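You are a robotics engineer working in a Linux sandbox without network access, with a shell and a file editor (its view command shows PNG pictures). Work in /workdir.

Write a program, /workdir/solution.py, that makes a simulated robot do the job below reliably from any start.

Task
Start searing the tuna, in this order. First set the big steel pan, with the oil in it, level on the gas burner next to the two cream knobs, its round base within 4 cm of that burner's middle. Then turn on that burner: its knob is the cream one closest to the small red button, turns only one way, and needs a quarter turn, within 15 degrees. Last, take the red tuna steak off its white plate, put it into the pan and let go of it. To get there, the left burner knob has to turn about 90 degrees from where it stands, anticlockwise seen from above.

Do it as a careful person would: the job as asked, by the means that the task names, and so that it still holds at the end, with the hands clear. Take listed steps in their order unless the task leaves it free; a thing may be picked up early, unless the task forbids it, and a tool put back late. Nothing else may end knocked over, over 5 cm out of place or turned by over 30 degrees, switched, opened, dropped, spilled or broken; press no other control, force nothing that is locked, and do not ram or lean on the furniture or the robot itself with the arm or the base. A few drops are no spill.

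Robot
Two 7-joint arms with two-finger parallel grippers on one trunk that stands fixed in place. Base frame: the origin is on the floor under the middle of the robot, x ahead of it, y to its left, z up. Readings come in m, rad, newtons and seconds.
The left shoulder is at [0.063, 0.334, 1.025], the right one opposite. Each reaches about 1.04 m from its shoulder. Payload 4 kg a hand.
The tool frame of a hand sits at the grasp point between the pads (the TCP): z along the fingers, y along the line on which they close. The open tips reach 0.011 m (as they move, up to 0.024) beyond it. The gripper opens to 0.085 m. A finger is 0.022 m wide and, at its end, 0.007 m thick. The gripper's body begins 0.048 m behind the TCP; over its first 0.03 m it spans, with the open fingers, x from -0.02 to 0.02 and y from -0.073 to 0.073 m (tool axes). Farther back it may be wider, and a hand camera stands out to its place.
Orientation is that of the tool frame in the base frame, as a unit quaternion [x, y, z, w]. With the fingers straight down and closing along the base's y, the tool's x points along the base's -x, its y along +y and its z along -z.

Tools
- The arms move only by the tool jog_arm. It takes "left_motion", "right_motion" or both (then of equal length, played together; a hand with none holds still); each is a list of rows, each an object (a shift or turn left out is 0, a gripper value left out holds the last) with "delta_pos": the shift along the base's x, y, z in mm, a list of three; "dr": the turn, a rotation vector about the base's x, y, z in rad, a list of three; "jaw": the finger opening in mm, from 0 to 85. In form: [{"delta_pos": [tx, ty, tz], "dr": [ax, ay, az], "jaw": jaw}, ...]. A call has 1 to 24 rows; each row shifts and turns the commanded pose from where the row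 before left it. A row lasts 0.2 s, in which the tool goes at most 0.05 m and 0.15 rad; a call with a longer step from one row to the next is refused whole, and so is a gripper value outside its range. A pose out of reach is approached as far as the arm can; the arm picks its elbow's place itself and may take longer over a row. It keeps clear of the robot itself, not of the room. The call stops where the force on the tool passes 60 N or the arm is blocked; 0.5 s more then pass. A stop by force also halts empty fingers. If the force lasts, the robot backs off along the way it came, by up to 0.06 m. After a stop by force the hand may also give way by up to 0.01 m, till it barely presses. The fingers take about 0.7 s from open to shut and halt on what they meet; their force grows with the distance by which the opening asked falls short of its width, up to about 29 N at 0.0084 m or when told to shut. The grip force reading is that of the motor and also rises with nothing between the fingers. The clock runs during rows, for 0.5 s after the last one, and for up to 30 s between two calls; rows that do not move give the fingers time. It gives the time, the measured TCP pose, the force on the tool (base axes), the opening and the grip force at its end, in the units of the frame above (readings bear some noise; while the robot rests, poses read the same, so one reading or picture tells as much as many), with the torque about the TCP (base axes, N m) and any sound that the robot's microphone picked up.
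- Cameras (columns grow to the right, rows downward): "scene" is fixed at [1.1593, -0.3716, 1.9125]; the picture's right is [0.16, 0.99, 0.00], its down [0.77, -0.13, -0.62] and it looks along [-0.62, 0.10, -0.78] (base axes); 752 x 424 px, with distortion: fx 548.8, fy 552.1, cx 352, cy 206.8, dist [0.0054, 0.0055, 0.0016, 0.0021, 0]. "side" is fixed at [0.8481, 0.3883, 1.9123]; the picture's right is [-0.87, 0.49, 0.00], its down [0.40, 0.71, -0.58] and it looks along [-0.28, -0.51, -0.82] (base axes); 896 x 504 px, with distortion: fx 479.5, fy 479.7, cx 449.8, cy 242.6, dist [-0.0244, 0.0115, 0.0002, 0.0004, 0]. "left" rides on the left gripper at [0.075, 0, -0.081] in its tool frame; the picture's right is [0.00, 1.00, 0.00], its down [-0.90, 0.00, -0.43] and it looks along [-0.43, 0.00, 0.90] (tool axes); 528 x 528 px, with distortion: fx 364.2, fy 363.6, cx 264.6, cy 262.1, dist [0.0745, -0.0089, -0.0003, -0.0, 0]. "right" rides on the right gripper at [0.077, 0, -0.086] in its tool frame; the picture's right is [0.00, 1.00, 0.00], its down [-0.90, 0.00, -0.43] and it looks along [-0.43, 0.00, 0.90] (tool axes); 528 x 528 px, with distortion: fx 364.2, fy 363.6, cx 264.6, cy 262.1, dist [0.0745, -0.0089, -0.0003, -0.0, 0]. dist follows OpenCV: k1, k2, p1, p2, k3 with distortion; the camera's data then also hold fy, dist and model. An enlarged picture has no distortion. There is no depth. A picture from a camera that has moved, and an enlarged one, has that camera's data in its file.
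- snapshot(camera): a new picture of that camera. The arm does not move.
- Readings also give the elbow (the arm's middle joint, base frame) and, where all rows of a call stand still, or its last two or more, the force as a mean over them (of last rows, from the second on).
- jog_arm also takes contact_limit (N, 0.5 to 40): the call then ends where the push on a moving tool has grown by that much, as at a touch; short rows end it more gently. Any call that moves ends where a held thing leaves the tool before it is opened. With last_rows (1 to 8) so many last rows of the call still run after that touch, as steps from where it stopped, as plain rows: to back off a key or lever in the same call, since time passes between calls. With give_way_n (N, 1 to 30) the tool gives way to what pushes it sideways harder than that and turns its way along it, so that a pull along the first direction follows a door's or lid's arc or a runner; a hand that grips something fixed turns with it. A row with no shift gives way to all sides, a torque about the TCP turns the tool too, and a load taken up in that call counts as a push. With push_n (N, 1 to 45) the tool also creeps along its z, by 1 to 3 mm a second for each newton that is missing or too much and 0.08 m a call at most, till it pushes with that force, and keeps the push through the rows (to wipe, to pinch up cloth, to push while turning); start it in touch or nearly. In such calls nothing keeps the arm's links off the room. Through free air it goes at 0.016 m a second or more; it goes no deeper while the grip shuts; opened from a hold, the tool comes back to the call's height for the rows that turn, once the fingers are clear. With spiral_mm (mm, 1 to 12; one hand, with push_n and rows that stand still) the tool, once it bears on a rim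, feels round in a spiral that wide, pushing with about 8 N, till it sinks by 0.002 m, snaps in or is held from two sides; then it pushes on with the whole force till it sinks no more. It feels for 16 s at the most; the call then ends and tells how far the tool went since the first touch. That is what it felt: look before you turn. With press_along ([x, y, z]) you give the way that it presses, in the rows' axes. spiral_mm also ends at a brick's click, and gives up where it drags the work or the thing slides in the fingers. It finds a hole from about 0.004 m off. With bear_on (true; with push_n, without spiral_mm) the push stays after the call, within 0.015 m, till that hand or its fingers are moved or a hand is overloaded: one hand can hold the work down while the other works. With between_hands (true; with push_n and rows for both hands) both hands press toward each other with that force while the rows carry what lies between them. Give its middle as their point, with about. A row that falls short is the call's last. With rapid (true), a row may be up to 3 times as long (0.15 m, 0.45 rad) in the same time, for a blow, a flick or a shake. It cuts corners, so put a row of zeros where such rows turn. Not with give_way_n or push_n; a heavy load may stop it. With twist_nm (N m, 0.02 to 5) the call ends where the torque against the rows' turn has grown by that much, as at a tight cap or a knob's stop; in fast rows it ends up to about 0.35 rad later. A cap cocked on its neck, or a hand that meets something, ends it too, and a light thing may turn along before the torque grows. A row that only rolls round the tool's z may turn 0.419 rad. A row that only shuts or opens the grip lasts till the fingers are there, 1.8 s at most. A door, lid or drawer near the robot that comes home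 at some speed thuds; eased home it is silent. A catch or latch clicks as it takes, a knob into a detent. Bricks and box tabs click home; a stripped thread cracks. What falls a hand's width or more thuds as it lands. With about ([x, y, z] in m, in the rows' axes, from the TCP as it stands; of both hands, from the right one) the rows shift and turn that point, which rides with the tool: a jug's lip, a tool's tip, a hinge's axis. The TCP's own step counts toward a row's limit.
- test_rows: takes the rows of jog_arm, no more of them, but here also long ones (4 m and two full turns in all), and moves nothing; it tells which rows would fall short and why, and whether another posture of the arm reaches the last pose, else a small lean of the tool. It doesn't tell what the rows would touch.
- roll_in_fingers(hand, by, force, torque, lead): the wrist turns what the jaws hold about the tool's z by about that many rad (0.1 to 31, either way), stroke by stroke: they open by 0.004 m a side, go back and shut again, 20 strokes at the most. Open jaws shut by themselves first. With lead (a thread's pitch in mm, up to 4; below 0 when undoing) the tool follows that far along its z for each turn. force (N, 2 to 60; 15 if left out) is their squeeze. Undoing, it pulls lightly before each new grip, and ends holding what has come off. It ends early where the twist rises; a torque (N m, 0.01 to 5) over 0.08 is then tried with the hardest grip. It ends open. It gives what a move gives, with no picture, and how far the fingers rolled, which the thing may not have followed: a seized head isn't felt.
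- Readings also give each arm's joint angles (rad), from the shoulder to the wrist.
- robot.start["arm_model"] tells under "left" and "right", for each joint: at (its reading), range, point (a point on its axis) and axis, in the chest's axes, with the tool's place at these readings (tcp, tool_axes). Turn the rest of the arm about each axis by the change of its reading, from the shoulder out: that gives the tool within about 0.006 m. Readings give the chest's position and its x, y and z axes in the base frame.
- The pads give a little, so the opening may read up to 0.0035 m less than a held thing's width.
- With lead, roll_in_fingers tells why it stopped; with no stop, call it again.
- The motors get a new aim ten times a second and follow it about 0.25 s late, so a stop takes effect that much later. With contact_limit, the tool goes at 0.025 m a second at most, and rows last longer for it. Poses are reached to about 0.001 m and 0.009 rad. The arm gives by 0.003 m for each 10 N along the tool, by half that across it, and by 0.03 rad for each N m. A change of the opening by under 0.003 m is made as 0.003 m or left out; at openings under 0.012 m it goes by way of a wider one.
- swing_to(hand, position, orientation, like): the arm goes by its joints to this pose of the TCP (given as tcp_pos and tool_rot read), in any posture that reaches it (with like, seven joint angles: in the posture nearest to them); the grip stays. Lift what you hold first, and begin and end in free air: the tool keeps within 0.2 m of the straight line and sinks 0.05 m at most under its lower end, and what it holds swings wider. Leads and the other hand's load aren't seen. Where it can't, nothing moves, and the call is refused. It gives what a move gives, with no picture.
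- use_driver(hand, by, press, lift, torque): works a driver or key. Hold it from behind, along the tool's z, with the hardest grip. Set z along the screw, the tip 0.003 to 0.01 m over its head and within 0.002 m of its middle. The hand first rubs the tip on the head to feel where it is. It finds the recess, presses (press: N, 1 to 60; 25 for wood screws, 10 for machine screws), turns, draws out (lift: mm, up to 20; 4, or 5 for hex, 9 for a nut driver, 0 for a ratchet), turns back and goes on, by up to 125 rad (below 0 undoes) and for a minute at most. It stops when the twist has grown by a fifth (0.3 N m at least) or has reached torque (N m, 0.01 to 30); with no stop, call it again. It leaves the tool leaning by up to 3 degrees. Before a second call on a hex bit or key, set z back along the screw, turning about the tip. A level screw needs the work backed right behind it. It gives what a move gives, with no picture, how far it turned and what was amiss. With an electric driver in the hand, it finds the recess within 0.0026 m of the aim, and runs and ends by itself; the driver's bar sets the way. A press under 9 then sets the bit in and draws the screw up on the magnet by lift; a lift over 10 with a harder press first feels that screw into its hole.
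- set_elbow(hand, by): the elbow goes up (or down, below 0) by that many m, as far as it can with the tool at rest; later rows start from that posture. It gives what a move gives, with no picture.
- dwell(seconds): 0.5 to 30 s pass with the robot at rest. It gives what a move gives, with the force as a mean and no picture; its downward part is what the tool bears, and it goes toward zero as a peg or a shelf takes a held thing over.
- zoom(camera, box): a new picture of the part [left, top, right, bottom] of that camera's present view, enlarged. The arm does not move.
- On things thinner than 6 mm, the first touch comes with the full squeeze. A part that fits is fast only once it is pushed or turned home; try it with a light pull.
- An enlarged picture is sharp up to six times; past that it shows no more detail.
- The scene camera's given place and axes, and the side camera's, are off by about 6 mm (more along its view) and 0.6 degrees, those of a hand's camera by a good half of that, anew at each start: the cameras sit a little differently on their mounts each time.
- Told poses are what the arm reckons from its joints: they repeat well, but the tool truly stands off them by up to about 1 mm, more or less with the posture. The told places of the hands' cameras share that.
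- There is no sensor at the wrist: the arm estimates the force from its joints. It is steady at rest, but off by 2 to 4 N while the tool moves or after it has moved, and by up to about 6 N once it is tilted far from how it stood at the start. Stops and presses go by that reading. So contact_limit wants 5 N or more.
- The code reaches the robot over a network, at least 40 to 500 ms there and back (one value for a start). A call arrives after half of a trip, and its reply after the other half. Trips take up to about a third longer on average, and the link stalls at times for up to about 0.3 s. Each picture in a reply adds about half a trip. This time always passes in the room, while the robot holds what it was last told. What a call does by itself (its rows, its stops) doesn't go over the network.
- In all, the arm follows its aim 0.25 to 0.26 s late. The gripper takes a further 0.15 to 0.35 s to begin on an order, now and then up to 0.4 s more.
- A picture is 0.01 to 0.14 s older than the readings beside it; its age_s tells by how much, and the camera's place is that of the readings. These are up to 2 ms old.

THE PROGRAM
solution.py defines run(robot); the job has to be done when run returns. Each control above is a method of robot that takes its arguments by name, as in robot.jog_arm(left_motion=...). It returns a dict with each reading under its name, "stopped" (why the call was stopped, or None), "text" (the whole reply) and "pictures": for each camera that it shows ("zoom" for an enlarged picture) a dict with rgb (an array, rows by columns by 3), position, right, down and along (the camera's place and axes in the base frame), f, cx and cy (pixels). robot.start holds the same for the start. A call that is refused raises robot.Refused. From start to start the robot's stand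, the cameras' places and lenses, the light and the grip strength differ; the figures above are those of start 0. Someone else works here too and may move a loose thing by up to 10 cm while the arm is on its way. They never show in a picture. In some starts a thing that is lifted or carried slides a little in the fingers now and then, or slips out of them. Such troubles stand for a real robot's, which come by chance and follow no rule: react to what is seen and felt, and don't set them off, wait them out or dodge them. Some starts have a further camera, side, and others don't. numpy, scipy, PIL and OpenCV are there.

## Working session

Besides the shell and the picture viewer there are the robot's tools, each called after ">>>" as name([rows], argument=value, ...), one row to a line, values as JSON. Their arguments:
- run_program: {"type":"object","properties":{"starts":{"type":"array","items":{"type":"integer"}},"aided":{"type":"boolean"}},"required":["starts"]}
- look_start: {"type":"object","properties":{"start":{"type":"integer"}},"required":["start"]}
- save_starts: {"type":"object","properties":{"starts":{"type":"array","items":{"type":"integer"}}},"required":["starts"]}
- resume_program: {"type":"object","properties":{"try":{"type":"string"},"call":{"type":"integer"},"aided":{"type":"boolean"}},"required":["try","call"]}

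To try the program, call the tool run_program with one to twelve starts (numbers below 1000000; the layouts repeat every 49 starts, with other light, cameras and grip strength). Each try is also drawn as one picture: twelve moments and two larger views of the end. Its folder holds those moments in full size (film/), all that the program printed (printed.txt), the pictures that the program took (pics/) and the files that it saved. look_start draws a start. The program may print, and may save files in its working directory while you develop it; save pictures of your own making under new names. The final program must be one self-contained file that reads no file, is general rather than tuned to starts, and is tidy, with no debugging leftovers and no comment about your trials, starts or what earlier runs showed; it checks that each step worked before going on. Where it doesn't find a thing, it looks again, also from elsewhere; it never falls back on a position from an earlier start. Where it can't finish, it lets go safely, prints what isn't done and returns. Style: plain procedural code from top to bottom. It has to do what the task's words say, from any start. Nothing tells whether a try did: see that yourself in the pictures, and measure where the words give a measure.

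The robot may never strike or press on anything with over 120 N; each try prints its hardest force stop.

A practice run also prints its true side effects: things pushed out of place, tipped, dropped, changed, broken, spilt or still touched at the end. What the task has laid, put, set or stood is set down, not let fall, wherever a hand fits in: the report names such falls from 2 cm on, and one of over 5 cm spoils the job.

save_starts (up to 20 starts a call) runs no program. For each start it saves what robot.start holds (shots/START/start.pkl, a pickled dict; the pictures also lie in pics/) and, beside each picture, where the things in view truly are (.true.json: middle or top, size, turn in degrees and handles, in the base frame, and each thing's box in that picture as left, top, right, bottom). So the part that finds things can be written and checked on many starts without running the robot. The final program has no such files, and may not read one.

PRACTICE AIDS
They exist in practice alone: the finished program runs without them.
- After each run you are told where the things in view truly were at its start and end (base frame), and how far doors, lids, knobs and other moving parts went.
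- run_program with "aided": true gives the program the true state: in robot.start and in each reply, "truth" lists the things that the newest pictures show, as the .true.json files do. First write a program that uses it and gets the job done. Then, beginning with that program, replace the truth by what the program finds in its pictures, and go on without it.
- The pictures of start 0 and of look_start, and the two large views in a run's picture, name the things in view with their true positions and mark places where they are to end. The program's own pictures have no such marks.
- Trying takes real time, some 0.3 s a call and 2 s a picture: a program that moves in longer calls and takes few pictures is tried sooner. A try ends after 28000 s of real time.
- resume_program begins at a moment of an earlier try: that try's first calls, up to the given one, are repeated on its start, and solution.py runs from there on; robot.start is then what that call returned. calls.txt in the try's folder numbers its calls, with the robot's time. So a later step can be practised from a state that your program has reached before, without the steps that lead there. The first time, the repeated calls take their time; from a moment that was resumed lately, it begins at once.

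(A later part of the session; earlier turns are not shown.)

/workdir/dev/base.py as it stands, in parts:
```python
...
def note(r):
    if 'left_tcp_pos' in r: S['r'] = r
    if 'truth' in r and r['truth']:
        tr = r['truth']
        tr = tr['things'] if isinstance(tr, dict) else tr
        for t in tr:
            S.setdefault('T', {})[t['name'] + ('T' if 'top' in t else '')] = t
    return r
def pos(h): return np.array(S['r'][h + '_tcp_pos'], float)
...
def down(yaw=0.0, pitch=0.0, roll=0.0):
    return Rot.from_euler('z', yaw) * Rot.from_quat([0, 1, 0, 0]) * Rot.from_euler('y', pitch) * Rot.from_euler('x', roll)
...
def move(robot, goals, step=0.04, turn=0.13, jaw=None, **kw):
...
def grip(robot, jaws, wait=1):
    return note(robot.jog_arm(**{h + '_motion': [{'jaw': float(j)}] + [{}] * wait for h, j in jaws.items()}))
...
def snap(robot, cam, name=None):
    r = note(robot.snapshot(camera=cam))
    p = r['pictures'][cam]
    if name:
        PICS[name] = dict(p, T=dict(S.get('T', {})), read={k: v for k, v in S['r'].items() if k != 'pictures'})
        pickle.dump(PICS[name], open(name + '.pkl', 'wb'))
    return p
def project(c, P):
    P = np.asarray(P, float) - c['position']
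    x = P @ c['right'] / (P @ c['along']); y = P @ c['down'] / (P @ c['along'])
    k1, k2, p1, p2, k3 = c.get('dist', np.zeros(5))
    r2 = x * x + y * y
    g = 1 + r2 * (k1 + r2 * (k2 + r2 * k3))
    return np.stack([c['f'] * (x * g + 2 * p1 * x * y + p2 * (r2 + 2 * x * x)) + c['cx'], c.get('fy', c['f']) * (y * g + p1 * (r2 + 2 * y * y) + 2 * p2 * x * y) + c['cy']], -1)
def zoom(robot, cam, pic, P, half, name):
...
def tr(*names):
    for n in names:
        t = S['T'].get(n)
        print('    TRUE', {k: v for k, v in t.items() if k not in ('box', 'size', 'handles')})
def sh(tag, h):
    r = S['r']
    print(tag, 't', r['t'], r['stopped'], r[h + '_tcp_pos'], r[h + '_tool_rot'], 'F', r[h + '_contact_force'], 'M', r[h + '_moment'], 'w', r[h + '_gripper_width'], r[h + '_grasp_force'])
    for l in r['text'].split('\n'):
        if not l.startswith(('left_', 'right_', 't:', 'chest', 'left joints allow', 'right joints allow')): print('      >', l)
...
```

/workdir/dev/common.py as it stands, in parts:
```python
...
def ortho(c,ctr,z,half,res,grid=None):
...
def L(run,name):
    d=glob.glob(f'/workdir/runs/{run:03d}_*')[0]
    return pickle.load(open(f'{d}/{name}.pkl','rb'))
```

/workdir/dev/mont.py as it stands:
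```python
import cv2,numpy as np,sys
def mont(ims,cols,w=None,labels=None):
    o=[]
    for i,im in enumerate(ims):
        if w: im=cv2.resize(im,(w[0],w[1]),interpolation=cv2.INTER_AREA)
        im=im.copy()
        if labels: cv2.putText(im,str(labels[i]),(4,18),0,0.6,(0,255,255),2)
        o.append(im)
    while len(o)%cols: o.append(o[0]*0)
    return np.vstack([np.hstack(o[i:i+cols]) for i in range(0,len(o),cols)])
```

>>> run_program(starts=[0], aided=true)

```text
start 0: the program ran to its end; ended at 67 s after 48 calls; force stops 0; side effects: none; picture: runs/007_start0/film.png
truly, at the start (base frame, m): saute pan middle [0.457, -0.456, 0.993], turned -142.0 degrees; left burner top [0.543, -0.137, 0.932], turned -90.0 degrees; left burner knob middle [0.605, 0.075, 0.926], turned to 0.0 degrees (shut 0.0, open 180.0); tuna steak middle [0.571, 0.285, 0.928]; saute pan top [0.535, -0.395, 0.935], turned -90.0 degrees; right burner knob middle [0.485, 0.075, 0.926], turned to 0.0 degrees (shut 0.0, open 180.0); burner grate middle [0.543, -0.137, 0.92], turned -89.0 degrees; drip bowl middle [0.543, -0.137, 0.893], turned -90.0 degrees; peppered tuna plate middle [0.565, 0.285, 0.922], turned -70.0 degrees
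truly, at the end (base frame, m): saute pan middle [0.466, -0.199, 0.993], turned -142.0 degrees; left burner top [0.543, -0.137, 0.932], turned -90.0 degrees; left burner knob middle [0.605, 0.075, 0.926], turned to 0.0 degrees (shut 0.0, open 180.0); tuna steak middle [0.571, 0.285, 0.928]; saute pan top [0.544, -0.138, 0.935], turned -90.0 degrees; right burner knob middle [0.485, 0.075, 0.926], turned to 0.0 degrees (shut 0.0, open 180.0); burner grate middle [0.543, -0.137, 0.92], turned -89.0 degrees; pilot igniter button middle [0.692, 0.075, 0.923], slid to -0.0 (shut 0.0, open 0.005); drip bowl middle [0.543, -0.137, 0.893], turned -90.0 degrees; burner grate middle [0.543, -0.421, 0.92], turned -90.0 degrees; drip bowl middle [0.543, -0.421, 0.893], turned -90.0 degrees; tongs middle [0.79, -0.085, 0.925], turned -86.0 degrees; peppered tuna plate middle [0.565, 0.285, 0.922], turned -70.0 degrees; timer dial middle [0.82, 0.174, 0.941], turned to 0.0 degrees (shut 0.0, open 240.0); kitchen timer middle [0.82, 0.2, 0.921], turned -90.0 degrees; timer start button middle [0.804, 0.229, 0.934], slid to -0.0 (shut 0.0, open 0.002)
truly, parts that move: left burner knob turns from 0 (shut) to 180 (open) degrees: 0 at the start, 0 to 0 on the way, 0 at the end; right burner knob turns from 0 (shut) to 180 (open) degrees: 0 at the start, 0 to 0 on the way, 0 at the end; pilot igniter button slides from 0 (shut) to 5 (open) mm: -0 at the start, -0 to -0 on the way, -0 at the end; timer dial turns from 0 (shut) to 240 (open) degrees: 0 at the start, 0 to 0 on the way, 0 at the end; timer start button slides from 0 (shut) to 2 (open) mm: -0 at the start, -0 to -0 on the way, -0 at the end; top island drawer slides from 0 (shut) to 475 (open) mm: 0 at the start, 0 to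 0 on the way, 0 at the end; oven mode dial turns from 0 (shut) to 270 (open) degrees: 0 at the start, 0 to 0 on the way, 0 at the end
, 1.0063] [0.973, -0.189, 0.131, 0.022] F [1.8, 0.2, -7.6] M [0.95, -0.74, 0.35] w 0.0104 26.8 q [0.77, 0.216, 0.621, 1.82, 0.01, 0.915, -0.562]
carry t 54.4 None [0.5671, -0.0051, 1.0055] [0.95, -0.087, 0.298, 0.033] F [-1.2, 0.1, -8.5] M [-0.86, 0.42, -0.8] w 0.0096 27.7
    TRUE {'name': 'saute pan', 'centre': [0.466, -0.198, 1.018], 'yaw': -142.0, 'tilt': 0, 'foot_top_z': [0.956, 1.08]}
    TRUE {'name': 'saute pan', 'top': [0.543, -0.138, 0.959], 'yaw': -90.0}
set t 57.6 stopped None
    left [0.5667, -0.0049, 0.9895] [0.95, -0.087, 0.298, 0.033] F [-1.6, 0.2, -6.0] M [-0.84, 0.63, -1.0] w 0.0096 27.8 q [1.271, 0.524, 0.813, 1.695, -0.262, 0.506, -0.265]
    right [0.4924, -0.2618, 0.99] [0.973, -0.189, 0.13, 0.022] F [1.5, 1.4, -6.6] M [0.98, -0.5, 0.59] w 0.0104 26.9 q [0.757, 0.237, 0.613, 1.854, -0.003, 0.864, -0.553]
set t 59.4 stopped None
    left [0.5667, -0.0048, 0.9853] [0.95, -0.087, 0.298, 0.033] F [-1.5, 1.0, -6.0] M [-0.89, 0.66, -1.0] w 0.0096 27.6 q [1.267, 0.529, 0.808, 1.703, -0.264, 0.494, -0.264]
    right [0.4926, -0.2616, 0.9863] [0.973, -0.189, 0.13, 0.023] F [1.3, 0.7, -7.1] M [0.75, -0.61, 0.55] w 0.0104 27.3 q [0.756, 0.241, 0.611, 1.862, -0.005, 0.852, -0.553]
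set t 61.9 stopped None
    left [0.5662, -0.0049, 0.9815] [0.95, -0.086, 0.298, 0.032] F [-1.0, -0.3, -6.6] M [-0.76, 0.62, -0.98] w 0.0096 27.4 q [1.265, 0.532, 0.803, 1.71, -0.267, 0.482, -0.264]
    right [0.4926, -0.2618, 0.9824] [0.973, -0.189, 0.13, 0.022] F [1.6, 0.4, -5.9] M [0.95, -0.4, 0.39] w 0.0104 27.1 q [0.752, 0.246, 0.609, 1.869, -0.01, 0.84, -0.55]
open t 64.5 stopped None
    left [0.5664, -0.004, 0.9818] [0.95, -0.082, 0.3, 0.027] F [0.7, 1.7, -0.6] M [-0.24, 0.32, -0.28] w 0.0507 0.2 q [1.278, 0.539, 0.819, 1.705, -0.26, 0.489, -0.281]
    right [0.4916, -0.2629, 0.9814] [0.973, -0.188, 0.13, 0.026] F [1.0, -0.3, 0.8] M [0.13, -0.15, 0.05] w 0.05 0.0 q [0.756, 0.25, 0.611, 1.871, 0.0, 0.84, -0.557]
up t 66.3 stopped None
    left [0.5661, -0.0046, 1.0572] [0.95, -0.082, 0.3, 0.028] F [-0.2, 1.4, -0.3] M [-0.3, 0.31, -0.41] w 0.0503 0.1 q [1.323, 0.459, 0.885, 1.566, -0.182, 0.698, -0.318]
    right [0.4921, -0.2621, 1.0575] [0.973, -0.188, 0.13, 0.026] F [0.1, -0.4, 0.7] M [0.19, -0.19, 0.13] w 0.05 0.1 q [0.777, 0.169, 0.609, 1.696, 0.052, 1.08, -0.585]
    TRUE {'name': 'saute pan', 'centre': [0.466, -0.199, 0.993], 'yaw': -142.0, 'tilt': 0, 'foot_top_z': [0.932, 1.055]}
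    TRUE {'name': 'saute pan', 'top': [0.544, -0.138, 0.935], 'yaw': -90.0}
```

```bash
cd /workdir/dev; head -38 ../runs/007_start0/printed.txt | grep -v TRUE | cut -c1-160 | grep -v '^v t'; python3 -c "
from common import *
n=['knob%d'%k for k in range(6)]+['pan0','pan1','above1_left','above1_right','down_left','down_right','lift_left','lift_right','placed_left','tuna0']
ims=[L(7,k)['rgb'][...,::-1] for k in n]
cv2.imwrite('../out/a.png',mont(ims,4,(440,440),n))
"
```

```text
above t 30.3 None [0.4846, -0.5194, 1.057] [0.974, -0.188, 0.127, 0.028] F [-0.6, 0.5, 1.0] M [0.06, -0.29, -0.19] w 0.0551 0.1
above t 34.8 None [0.5584, -0.2614, 1.0565] [0.949, -0.084, 0.303, 0.022] F [-0.8, 2.4, 0.1] M [-0.38, 0.13, -0.32] w 0.0551 0.1
above t 36.8 None [0.4842, -0.5211, 1.057] [0.973, -0.192, 0.126, 0.024] F [0.5, -0.4, -0.2] M [0.14, -0.17, 0.0] w 0.0551 0.1
above t 38.0 None [0.558, -0.2616, 1.0576] [0.951, -0.083, 0.298, 0.027] F [-1.0, 2.0, 0.2] M [-0.22, 0.24, -0.28] w 0.0551 0.0
down t 42.4 stopped None
    left [0.5588, -0.2626, 0.9807] [0.951, -0.083, 0.298, 0.026] F [0.0, 1.8, 1.5] M [-0.35, 0.5, -0.2] w 0.0551 0.1 q [1.314, 1.005, 0.848, 0.794, -0.321, 1.04
    right [0.4844, -0.5205, 0.9814] [0.973, -0.19, 0.128, 0.024] F [-0.1, -0.5, 1.0] M [0.2, -0.08, 0.09] w 0.0551 0.1 q [0.117, 0.3, 0.714, 1.826, -0.319, 0.84
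grip t 45.1 stopped None
    left [0.5591, -0.2626, 0.9814] [0.95, -0.089, 0.297, 0.039] F [-0.4, 4.4, 0.4] M [-0.96, 0.71, -0.81] w 0.0089 27.3 q [1.316, 0.984, 0.836, 0.838, -0.332, 1
    right [0.4844, -0.52, 0.9817] [0.974, -0.185, 0.132, 0.01] F [-0.5, -1.6, 0.4] M [0.97, -0.74, 0.49] w 0.0092 27.4 q [0.082, 0.297, 0.696, 1.827, -0.36, 0.8
lift t 47.6 stopped None
    left [0.5595, -0.263, 1.0052] [0.95, -0.089, 0.296, 0.038] F [-0.8, 2.6, -7.5] M [-0.82, 0.39, -0.81] w 0.0092 26.7 q [1.297, 0.97, 0.834, 0.773, -0.323, 1.
    right [0.4846, -0.5203, 1.0055] [0.974, -0.185, 0.132, 0.01] F [0.3, -1.8, -7.0] M [0.77, -0.68, 0.28] w 0.0096 27.5 q [0.101, 0.269, 0.714, 1.777, -0.318, 
carry t 54.4 stopped None
    left [0.5671, -0.0051, 1.0055] [0.95, -0.087, 0.298, 0.033] F [-1.2, 0.1, -8.5] M [-0.86, 0.42, -0.8] w 0.0096 27.7 q [1.285, 0.508, 0.836, 1.669, -0.25, 0.
    right [0.4926, -0.262, 1.0063] [0.973, -0.189, 0.131, 0.022] F [1.8, 0.2, -7.6] M [0.95, -0.74, 0.35] w 0.0104 26.8 q [0.77, 0.216, 0.621, 1.82, 0.01, 0.915
carry t 54.4 None [0.5671, -0.0051, 1.0055] [0.95, -0.087, 0.298, 0.033] F [-1.2, 0.1, -8.5] M [-0.86, 0.42, -0.8] w 0.0096 27.7
set t 57.6 stopped None
```

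View /workdir/out/a.png

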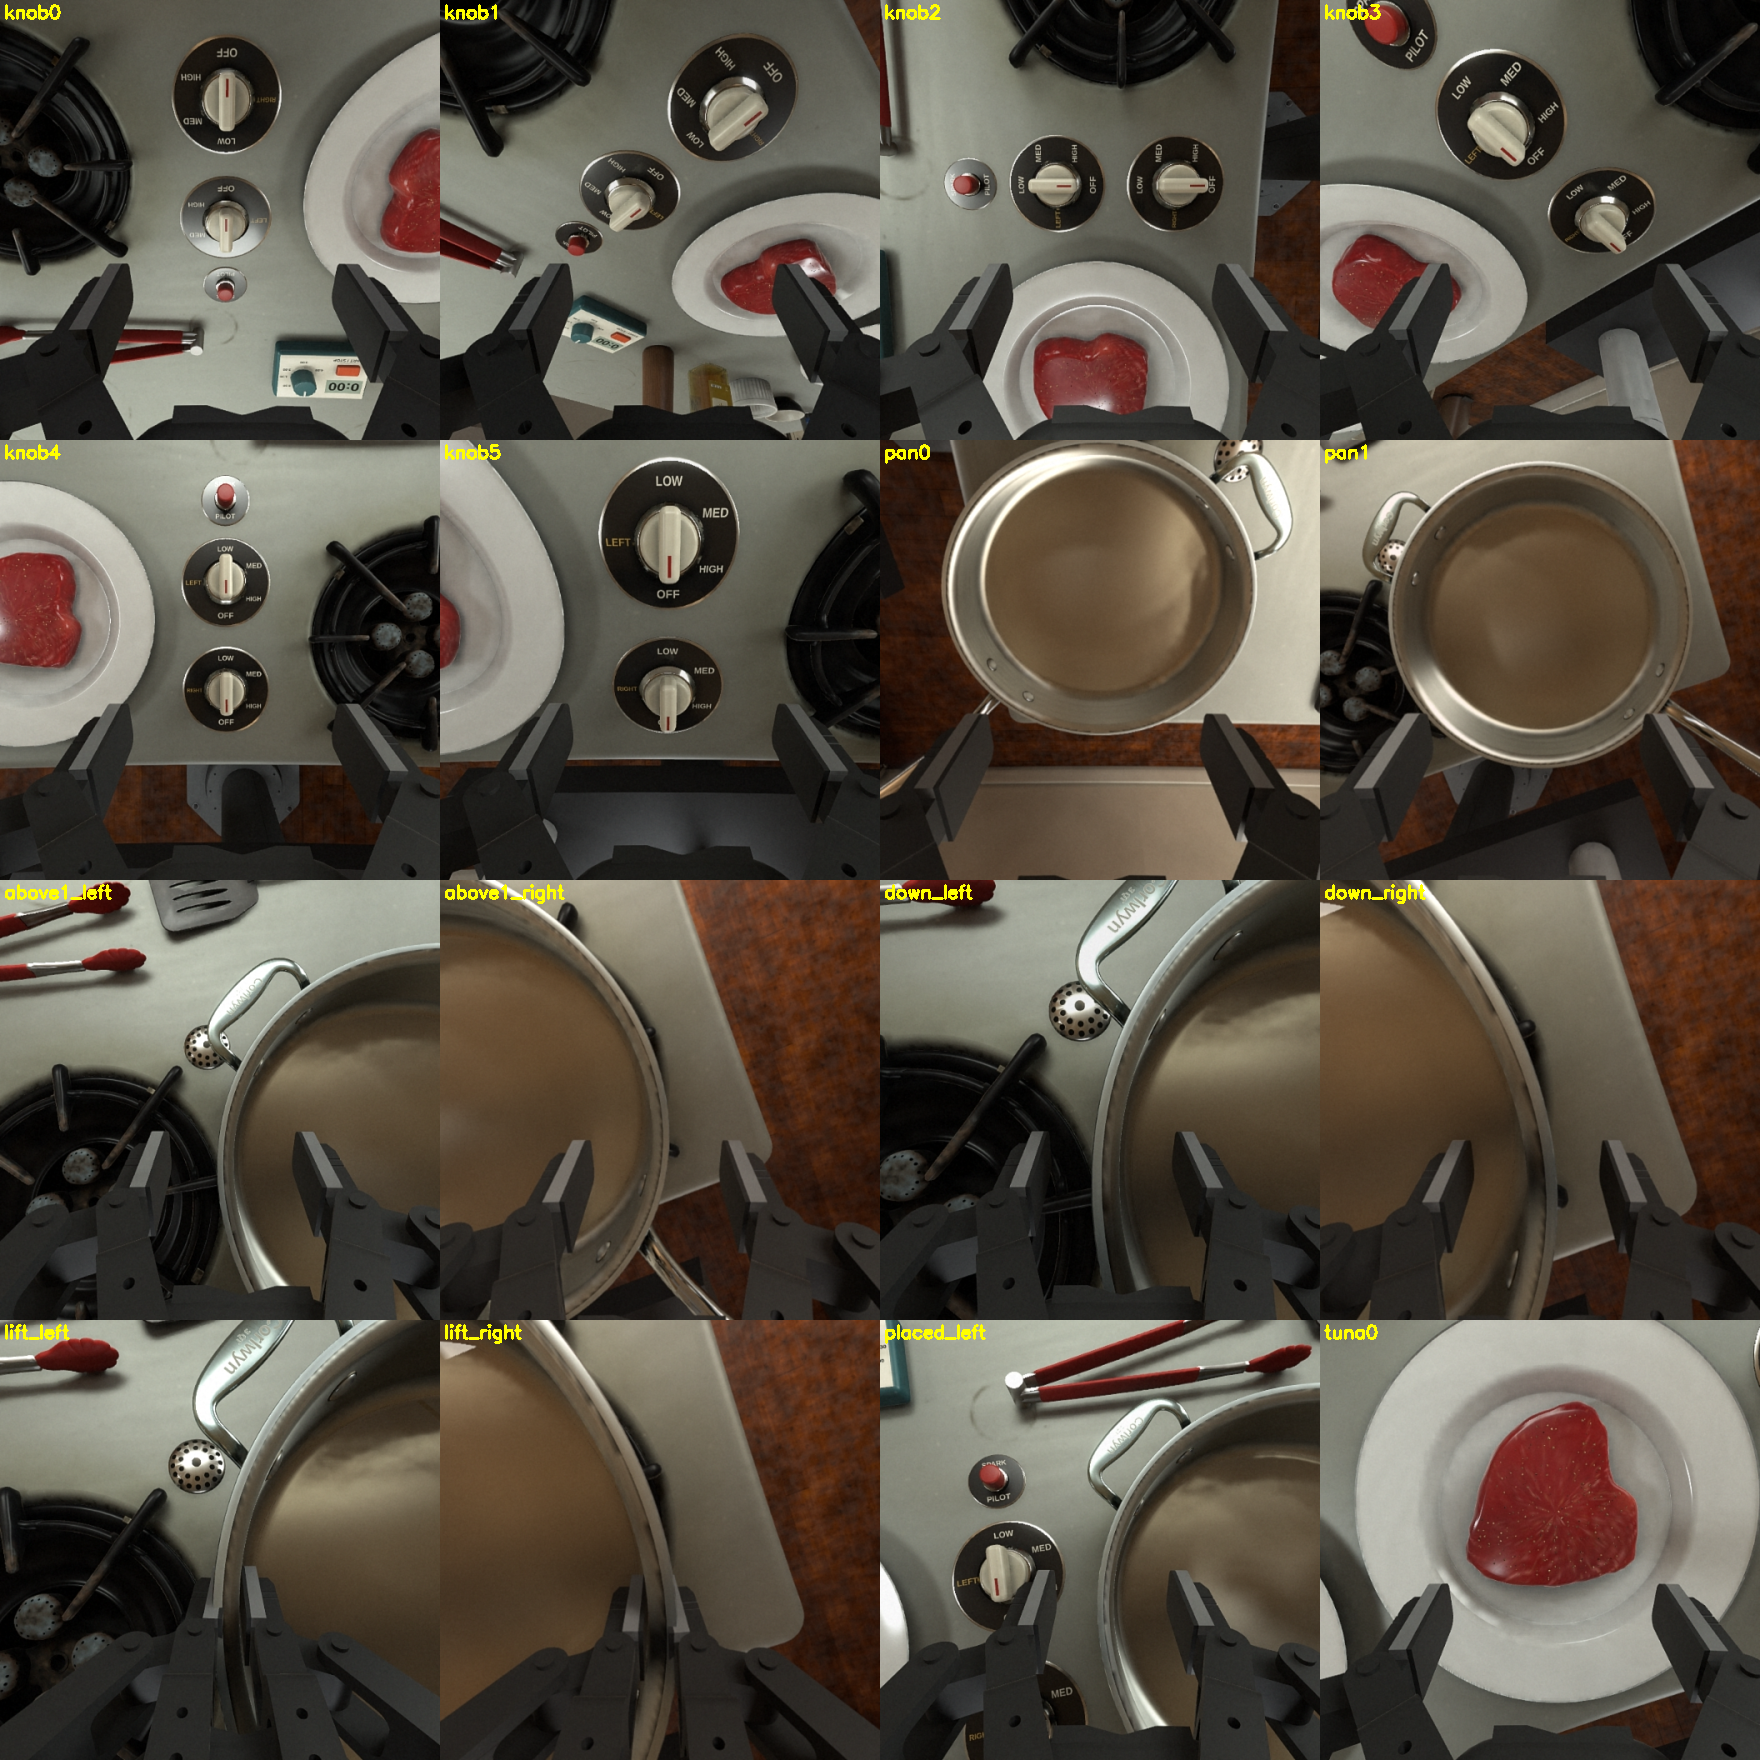

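View /workdir/runs/007_start0/film.png

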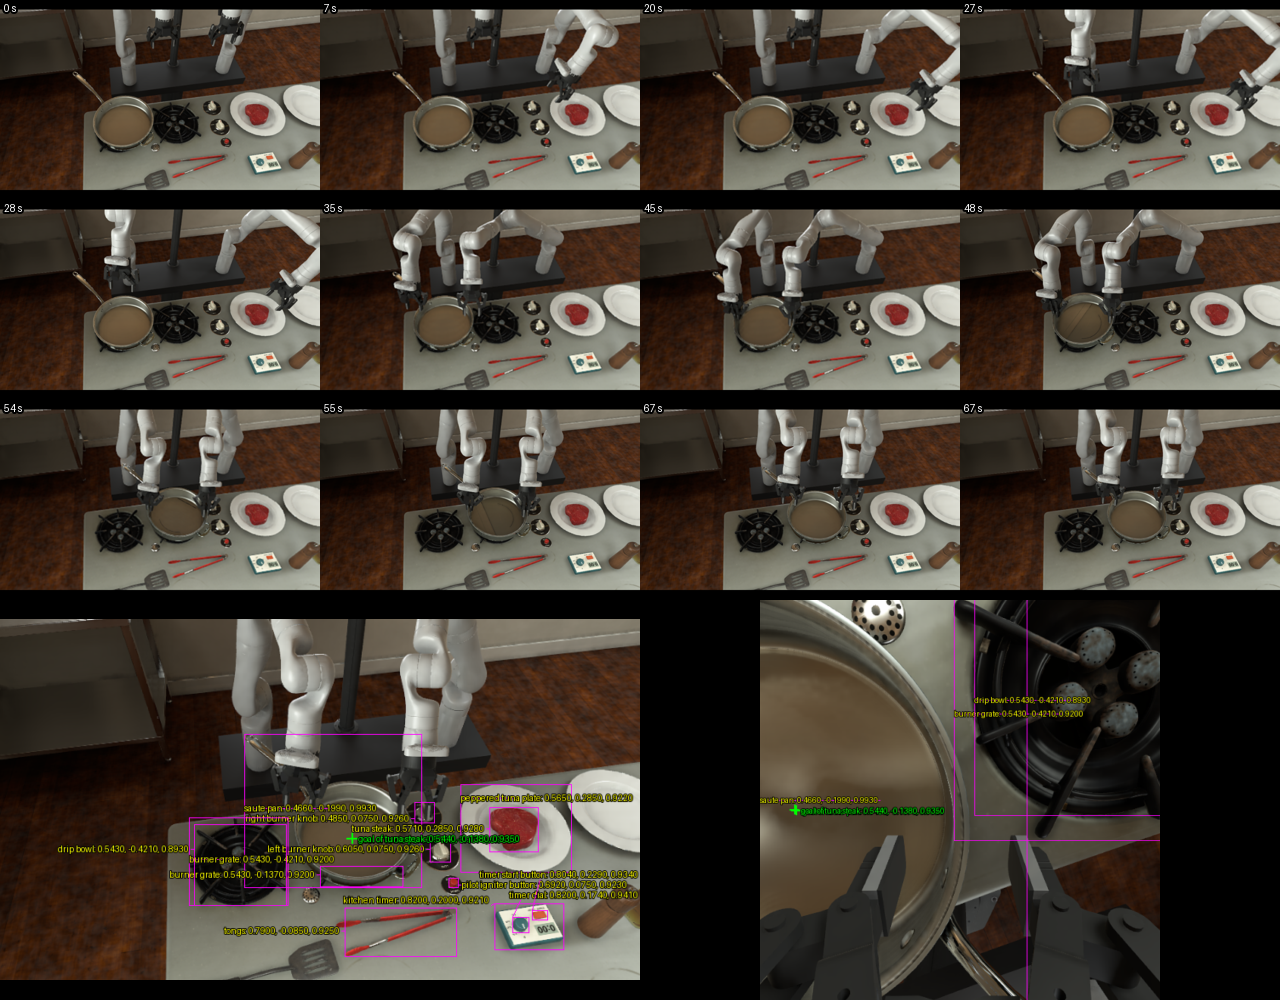

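```bash
cd /workdir/dev; cat > vis0.py <<'E'
from scipy.optimize import least_squares
from scipy import ndimage
def top_view(pic, centre, z, half, res):
    n = 2 * int(half / res) + 1
    a = (np.arange(n) - n // 2) * res
    X, Y = np.meshgrid(centre[0] + a, centre[1] + a, indexing='ij')
    uv = project(pic, np.stack([X, Y, X * 0 + z], -1)).astype(np.float32)
    return cv2.remap(pic['rgb'].astype(np.float32), uv[..., 0], uv[..., 1], cv2.INTER_LINEAR), np.stack([X, Y], -1)
def redness(im): return im[..., 0] - 2 * im[..., 1] + im[..., 2]
def stripe(pic, c, z):
    im, XY = top_view(pic, c, z, .035, .0004)
    r = cv2.GaussianBlur(redness(im), (0, 0), 1.2)
    pk = np.unravel_index(r.argmax(), r.shape)
    lab, _ = ndimage.label(r > .4 * r[pk])
    m = lab == lab[pk]
    w = r[m] - .4 * r[pk]
    c = np.average(XY[m], 0, w)
    ev, V = np.linalg.eigh(np.cov(XY[m].T, aweights=w))
    return np.r_[c, z], V[:, 1], np.sqrt(ev), r[pk]
def corrected(pic, fix):
    A = np.array([pic['right'], pic['down'], pic['along']]).T
    B = A @ Rot.from_rotvec(fix[3:]).as_matrix()
    return dict(pic, position=pic['position'] + A @ fix[:3], right=B[:, 0], down=B[:, 1], along=B[:, 2])
def calib(pics, Ks, z):
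    obs = [(p, j, project(p, stripe(p, K, z)[0])) for p in pics for j, K in enumerate(Ks)]
    def res(x):
        return np.r_[np.concatenate([(project(corrected(p, x[:6]), x[6 + 3 * j:9 + 3 * j]) - uv) / .7 for p, j, uv in obs]), x[:3] / .004, x[3:6] / .007]
    s = least_squares(res, np.r_[np.zeros(6), Ks[0][:2], z, Ks[1][:2], z], x_scale=.001)
    return s
def tuna_outline(pic, c, z):
    im, XY = top_view(pic, c, z, .1, .0005)
    r = cv2.GaussianBlur(redness(im) / (im.sum(-1) + 30), (0, 0), 1)
    lab, n = ndimage.label(r > .1)
    m = ndimage.binary_fill_holes(lab == 1 + np.argmax(np.bincount(lab.ravel())[1:]))
    return XY[m]
def spans(P):
    c = P.mean(0); out = []
    for a in np.radians(np.arange(0, 180, 3)):
        u = np.array([np.cos(a), np.sin(a)]); v = np.array([-u[1], u[0]])
        s, t = (P - c) @ u, (P - c) @ v
        for o in np.arange(-.04, .041, .002):
            k = abs(t - o) < .011
            out.append((s[k].max() - s[k].min(), a, o, *(c + u * (s[k].max() + s[k].min()) / 2 + v * o)))
    return np.array(out)
E
python3 -c "
from common import *
from base import *
exec(open('vis0.py').read())
np.set_printoptions(precision=4,suppress=True,linewidth=150)
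pics=[L(7,'knob%d'%k) for k in range(6)]
Ks=[np.array([.6,.075]),np.array([.48,.075])]
s=calib(pics,Ks,.94);print(s.x,s.fun.round(1),np.sqrt(np.diag(np.linalg.inv(s.jac.T@s.jac))))
for p in pics: print(stripe(corrected(p,s.x[:6]),Ks[0],s.x[8]))
ims=[]
for n in ('tuna0','tuna1'):
  p=corrected(L(7,n),s.x[:6]); P=tuna_outline(p,[.571,.285],.932);print(P.mean(0),len(P)*.25e-6)
  A=spans(P)
  for o in np.arange(-.04,.041,.004):
    k=A[abs(A[:,2]-o)<1e-4]; b=k[k[:,0].argmin()]
    if b[0]<.092: print(b,np.degrees(b[1]))
  ims.append(ortho(p,[.571,.285],.932,.08,.00025,.01))
ims.append(ortho(corrected(pics[5],s.x[:6]),[.605,.075],s.x[8],.04,.000125,.005))
cv2.imwrite('../out/a.png',mont(ims,3,(640,640)))
"
```

```text
[-0.0035  0.     -0.0059 -0.0012 -0.0056  0.0004  0.5923  0.0742  0.9455  0.4758  0.0742  0.9455] [ 0.2  0.1  0.  -0.4 -0.6  0.2 -0.4 -0.5  0.8  0.6 -1.1  1.   0.5 -0.1  1.2  0.2 -0.1 -0.3 -0.4 -1.3 -0.1 -0.2 -0.2  0.8 -0.9  0.  -1.5 -0.2 -0.8
  0.1] [0.0009 0.0014 0.0031 0.0043 0.0035 0.0068 0.0006 0.0003 0.0009 0.001  0.0006 0.0008]
(array([0.5923, 0.0742, 0.9455]), array([-1.    , -0.0016]), array([0.0005, 0.0031]), np.float32(32.49059))
(array([0.592 , 0.0744, 0.9455]), array([-1.   , -0.002]), array([0.0006, 0.003 ]), np.float32(42.86186))
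(array([0.5927, 0.0739, 0.9455]), array([-1.    , -0.0008]), array([0.0005, 0.0031]), np.float32(39.026))
(array([0.5924, 0.0744, 0.9455]), array([-1.    ,  0.0029]), array([0.0005, 0.0033]), np.float32(58.57212))
(array([0.5922, 0.0742, 0.9455]), array([-1.    ,  0.0038]), array([0.0005, 0.0032]), np.float32(38.97516))
(array([0.5923, 0.0742, 0.9455]), array([-1.    , -0.0013]), array([0.0005, 0.0032]), np.float32(65.42286))
[0.569  0.2846] 0.009807
[ 0.0742  1.0472 -0.04    0.606   0.2687] 59.99999999999999
[ 0.0774  1.1519 -0.036   0.6032  0.2729] 66.0
[ 0.0804  1.1519 -0.032   0.5995  0.2744] 66.0
[ 0.0837  1.2043 -0.028   0.5962  0.2772] 69.0
[ 0.0874  1.309  -0.024   0.593   0.2815] 75.0
[ 0.0903  1.4137 -0.02    0.5893  0.2848] 81.0
[0.0909 2.1991 0.028  0.5432 0.2725] 126.0
[0.0853 2.2515 0.032  0.5409 0.2685] 129.0
[0.08   2.3038 0.036  0.5387 0.2645] 132.0
[0.0736 2.4086 0.04   0.538  0.2587] 138.0
[0.5686 0.2845] 0.00985025
[ 0.0746  1.0472 -0.04    0.6055  0.2684] 59.99999999999999
[ 0.0776  1.0996 -0.036   0.6024  0.2716] 63.0
[ 0.0804  1.1519 -0.032   0.5991  0.2744] 66.0
[ 0.0846  1.2566 -0.028   0.5962  0.2789] 72.0
[ 0.0876  1.3614 -0.024   0.5927  0.2826] 78.0
[ 0.0907  1.4137 -0.02    0.5888  0.2846] 81.0
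[0.0852 2.1991 0.032  0.5394 0.2702] 126.0
[0.0807 2.2515 0.036  0.5372 0.266 ] 129.0
[0.0739 2.4609 0.04   0.539  0.2569] 141.0
```

View /workdir/out/a.png

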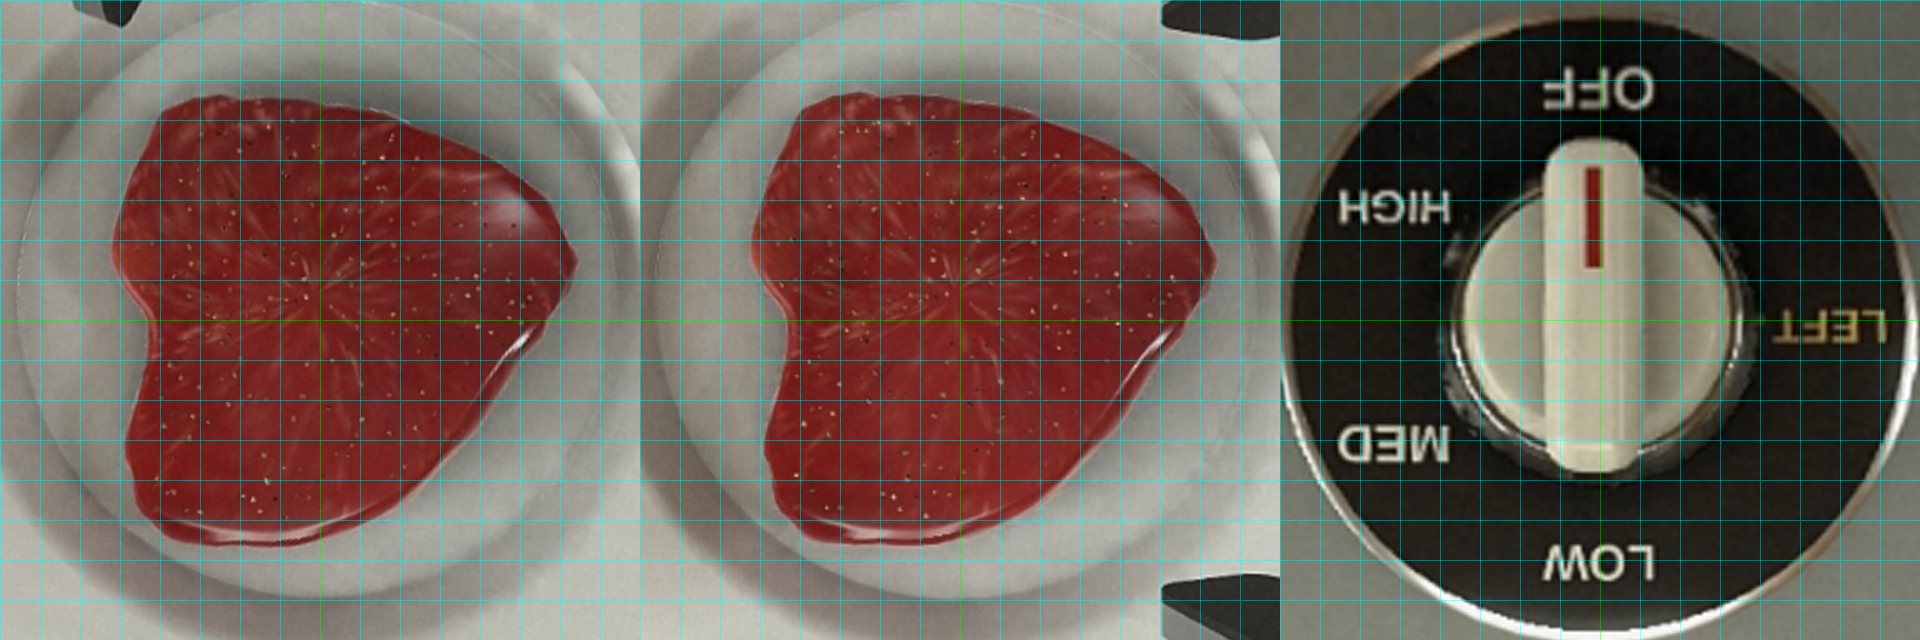

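```bash
cd /workdir; cat > dev/e4.py <<'E'
def run(robot):
    note(robot.start)
    d = np.radians
    sc = snap(robot, 'scene')
    move(robot, {'right': (pos('right') + [-.05, -.2, .1], None), 'left': (pos('left') + [0, 0, .03], None)})
    K = np.array([.605, .0742, .9455])
    move(robot, {'left': (K + [0, 0, .09], down(np.pi))}, jaw={'left': 32})
    move(robot, {'left': (K + [0, 0, .035], down(np.pi))})
    move(robot, {'left': (K + [0, 0, -.005], down(np.pi))}, step=.002, contact_limit=6); sh('touch', 'left')
    move(robot, {'left': (pos('left') + [0, 0, .003], None)}); sh('back', 'left')
    grip(robot, {'left': 0}, 2); sh('grip', 'left')
    snap(robot, 'left', 'k1')
    for k in range(3):
        note(robot.jog_arm(left_motion=[{'dr': [0, 0, np.pi / 30]}] * 5 + [{}] * 2)); sh('turn', 'left')
    snap(robot, 'left', 'k2'); tr('left burner knob')
    grip(robot, {'left': 32}, 1)
    move(robot, {'left': (K + [0, 0, .12], None)})
    snap(robot, 'left', 'k3'); tr('left burner knob')
    g = np.array([.5993, .2744, .98]); R = down(d(156))
    move(robot, {'left': (g + [0, 0, .07], R)}, jaw={'left': 85})
    move(robot, {'left': (g + [0, 0, -.015], R)}); sh('above', 'left')
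    snap(robot, 'left', 't0')
    move(robot, {'left': (g + [0, 0, -.062], R)}, step=.002, contact_limit=6); sh('touch', 'left')
    snap(robot, 'left', 't1'); tr('tuna steak')
    move(robot, {'left': (pos('left') + [0, 0, .005], None)}); sh('back', 'left')
    for j in (80, 76, 72, 68):
        grip(robot, {'left': j}, 2); sh('grip', 'left')
    snap(robot, 'left', 't2'); tr('tuna steak')
    move(robot, {'left': (pos('left') + [0, 0, .03], None)}, step=.004); sh('lift', 'left')
    snap(robot, 'left', 't3'); tr('tuna steak')
    zoom(robot, 'scene', sc, g - [0, 0, .03], .1, 'z')
E
cat dev/base.py dev/e4.py > solution.py
```

```text
(no output)
```

>>> resume_program(try="007_start0", call=48, aided=true)

```text
start 0: the program ran to its end; ended at 114 s after 29 calls; force stops 0; side effects: tuna is still touched; picture: runs/008_start0/film.png
truly, at the start (base frame, m): saute pan middle [0.457, -0.456, 0.993], turned -142.0 degrees; left burner top [0.543, -0.137, 0.932], turned -90.0 degrees; left burner knob middle [0.605, 0.075, 0.926], turned to 0.0 degrees (shut 0.0, open 180.0); tuna steak middle [0.571, 0.285, 0.928]; saute pan top [0.535, -0.395, 0.935], turned -90.0 degrees; right burner knob middle [0.485, 0.075, 0.926], turned to 0.0 degrees (shut 0.0, open 180.0); burner grate middle [0.543, -0.137, 0.92], turned -89.0 degrees; drip bowl middle [0.543, -0.137, 0.893], turned -90.0 degrees; peppered tuna plate middle [0.565, 0.285, 0.922], turned -70.0 degrees
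truly, at the end (base frame, m): saute pan middle [0.466, -0.199, 0.993], turned -142.0 degrees; left burner top [0.543, -0.137, 0.932], turned -90.0 degrees; left burner knob middle [0.605, 0.075, 0.926], turned to 89.9 degrees (shut 0.0, open 180.0); tuna steak middle [0.567, 0.285, 0.943]; saute pan top [0.544, -0.138, 0.935], turned -90.0 degrees; peppered tuna plate middle [0.565, 0.285, 0.922], turned -70.0 degrees; timer start button middle [0.804, 0.229, 0.934], slid to -0.0 (shut 0.0, open 0.002); pilot igniter button middle [0.692, 0.075, 0.923], slid to -0.0 (shut 0.0, open 0.005); right burner knob middle [0.485, 0.075, 0.926], turned to 0.0 degrees (shut 0.0, open 180.0); kitchen timer middle [0.82, 0.2, 0.921], turned -90.0 degrees; timer dial middle [0.82, 0.174, 0.941], turned to 0.0 degrees (shut 0.0, open 240.0); pepper mill middle [0.84, 0.34, 1.0], turned -90.0 degrees; burner grate middle [0.543, -0.421, 0.92], turned -90.0 degrees; drip bowl middle [0.543, -0.421, 0.893], turned -90.0 degrees; canola oil bottle middle [0.83, 0.46, 1.054], turned -80.0 degrees; serving plate middle [0.56, 0.585, 0.922], turned -90.0 degrees
truly, parts that move: left burner knob turns from 0 (shut) to 180 (open) degrees: 0 at the start, 0 to 89.9 on the way, 89.9 at the end; right burner knob turns from 0 (shut) to 180 (open) degrees: 0 at the start, 0 to 0 on the way, 0 at the end; pilot igniter button slides from 0 (shut) to 5 (open) mm: -0 at the start, -0 to -0 on the way, -0 at the end; timer dial turns from 0 (shut) to 240 (open) degrees: 0 at the start, 0 to 0 on the way, 0 at the end; timer start button slides from 0 (shut) to 2 (open) mm: -0 at the start, -0 to -0 on the way, -0 at the end; top island drawer slides from 0 (shut) to 475 (open) mm: 0 at the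 start, 0 to 0 on the way, 0 at the end; oven mode dial turns from 0 (shut) to 270 (open) degrees: 0 at the start, 0 to 0 on the way, 0 at the end; oven temperature dial turns from 0 (shut) to 260 (open) degrees: 0 at the start, 0 to 0 on the way, 0 at the end
2, 0.002] F [1.1, 4.8, -0.6] M [-0.1, 0.13, -0.04] w 0.0129 29.2
    TRUE {'name': 'left burner knob', 'centre': [0.605, 0.075, 0.926], 'moves': 'turns', 'axis': [0.0, 0.0, 1.0], 'pivot': [0.605, 0.075, 0.914], 'now': 89.8, 'shut_open': [0.0, 180.0]}
    TRUE {'name': 'left burner knob', 'centre': [0.605, 0.075, 0.926], 'moves': 'turns', 'axis': [0.0, 0.0, 1.0], 'pivot': [0.605, 0.075, 0.914], 'now': 89.9, 'shut_open': [0.0, 180.0]}
above t 96.5 None [0.5994, 0.2741, 0.9648] [0.978, -0.209, -0.002, -0.003] F [0.3, -0.4, 0.3] M [0.12, 0.13, 0.02] w 0.0851 0.0
STOP stopped in row 22 (left hand): the force on the tool changed by as much as was asked; the commanded pose now lies on the row's line, as far along as the tool got
touch t 101.8 stopped in row 22 (left hand): the force on the tool changed by as much as was asked; the commanded pose now lies on the row's line, as far along as the tool got [0.5997, 0.2745, 0.9258] [0.978, -0.209, -0.002, 0.001] F [0.1, 1.5, 2.2] M [-0.02, -0.02, -0.02] w 0.0851 0.2
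      > stopped in row 22 (left hand): the force on the tool changed by as much as was asked; the commanded pose now lies on the row's line, as far along as the tool got
    TRUE {'name': 'tuna steak', 'centre': [0.57, 0.285, 0.928], 'corners': [[0.619, 0.309, 0.92], [0.536, 0.342, 0.925], [0.513, 0.247, 0.925], [0.627, 0.242, 0.925]], 'top_z': 0.943}
back t 103.2 None [0.5999, 0.2745, 0.9312] [0.979, -0.206, 0.002, 0.001] F [0.1, 1.0, -1.5] M [0.02, -0.05, -0.07] w 0.0851 0.1
grip t 105.0 None [0.5998, 0.2737, 0.931] [0.979, -0.206, 0.001, 0.001] F [0.7, 1.2, -0.6] M [0.01, 0.05, -0.02] w 0.0799 1.7
grip t 106.5 None [0.5994, 0.2738, 0.9313] [0.979, -0.206, 0.001, 0.001] F [0.5, 1.4, 0.8] M [-0.09, 0.0, -0.03] w 0.077 2.7
grip t 108.2 None [0.5996, 0.2737, 0.9314] [0.979, -0.206, 0.0, 0.002] F [0.4, 1.5, 2.3] M [-0.17, 0.01, -0.04] w 0.0733 4.4
grip t 110.0 None [0.5999, 0.2736, 0.9322] [0.978, -0.207, 0.0, 0.002] F [0.4, 1.3, 2.8] M [-0.12, 0.07, -0.02] w 0.0692 5.5
    TRUE {'name': 'tuna steak', 'centre': [0.569, 0.284, 0.929], 'corners': [[0.619, 0.302, 0.924], [0.535, 0.342, 0.925], [0.513, 0.246, 0.925], [0.627, 0.241, 0.926]], 'top_z': 0.945}
lift t 113.0 None [0.5996, 0.2746, 0.9609] [0.978, -0.207, 0.002, 0.002] F [0.3, 0.7, -3.8] M [0.07, 0.16, -0.01] w 0.0692 2.5
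    TRUE {'name': 'tuna steak', 'centre': [0.567, 0.285, 0.943], 'corners': [[0.625, 0.245, 0.956], [0.584, 0.334, 0.938], [0.538, 0.345, 0.929], [0.52, 0.241, 0.933]], 'top_z': 0.977}
```

```bash
cd /workdir/dev; head -12 ../runs/008_start0/printed.txt | grep -v -e TRUE -e STOP -e '  >' | sed 's/stopped in row.*tool got//' | cut -c1-170; python3 -c "
from common import *
n=['k1','k3','t1','t2','t3']
ims=[L(8,k)['rgb'][...,::-1] for k in n]+[L(8,'z')['rgb'][:,165:586,::-1]]
cv2.imwrite('../out/a.png',mont(ims,3,(480,480),n+['z']))
"
```

```text
touch t 77.6  [0.6055, 0.0728, 0.9524] [1.0, -0.003, -0.001, 0.001] F [1.2, 0.1, -0.3] M [-0.02, 0.36, -0.09] w 0.0314 0.0
back t 78.6 None [0.6055, 0.0741, 0.955] [1.0, -0.002, 0.0, 0.002] F [1.2, 0.3, -1.8] M [-0.01, 0.26, -0.07] w 0.0314 0.1
grip t 80.5 None [0.6054, 0.0751, 0.955] [1.0, 0.0, 0.0, 0.001] F [0.3, 2.5, -1.0] M [-0.04, 0.19, 0.07] w 0.0133 28.8
turn t 83.0 None [0.6055, 0.0752, 0.955] [0.966, 0.258, -0.001, 0.0] F [-1.1, 2.7, -0.7] M [0.18, -0.03, -0.15] w 0.0129 28.6
turn t 85.1 None [0.6053, 0.0753, 0.955] [0.866, 0.5, 0.0, 0.002] F [1.7, 2.7, -0.5] M [0.05, 0.41, -0.03] w 0.0129 28.4
turn t 87.2 None [0.6051, 0.0753, 0.9549] [0.707, 0.707, 0.002, 0.002] F [1.1, 4.8, -0.6] M [-0.1, 0.13, -0.04] w 0.0129 29.2
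above t 96.5 None [0.5994, 0.2741, 0.9648] [0.978, -0.209, -0.002, -0.003] F [0.3, -0.4, 0.3] M [0.12, 0.13, 0.02] w 0.0851 0.0
```

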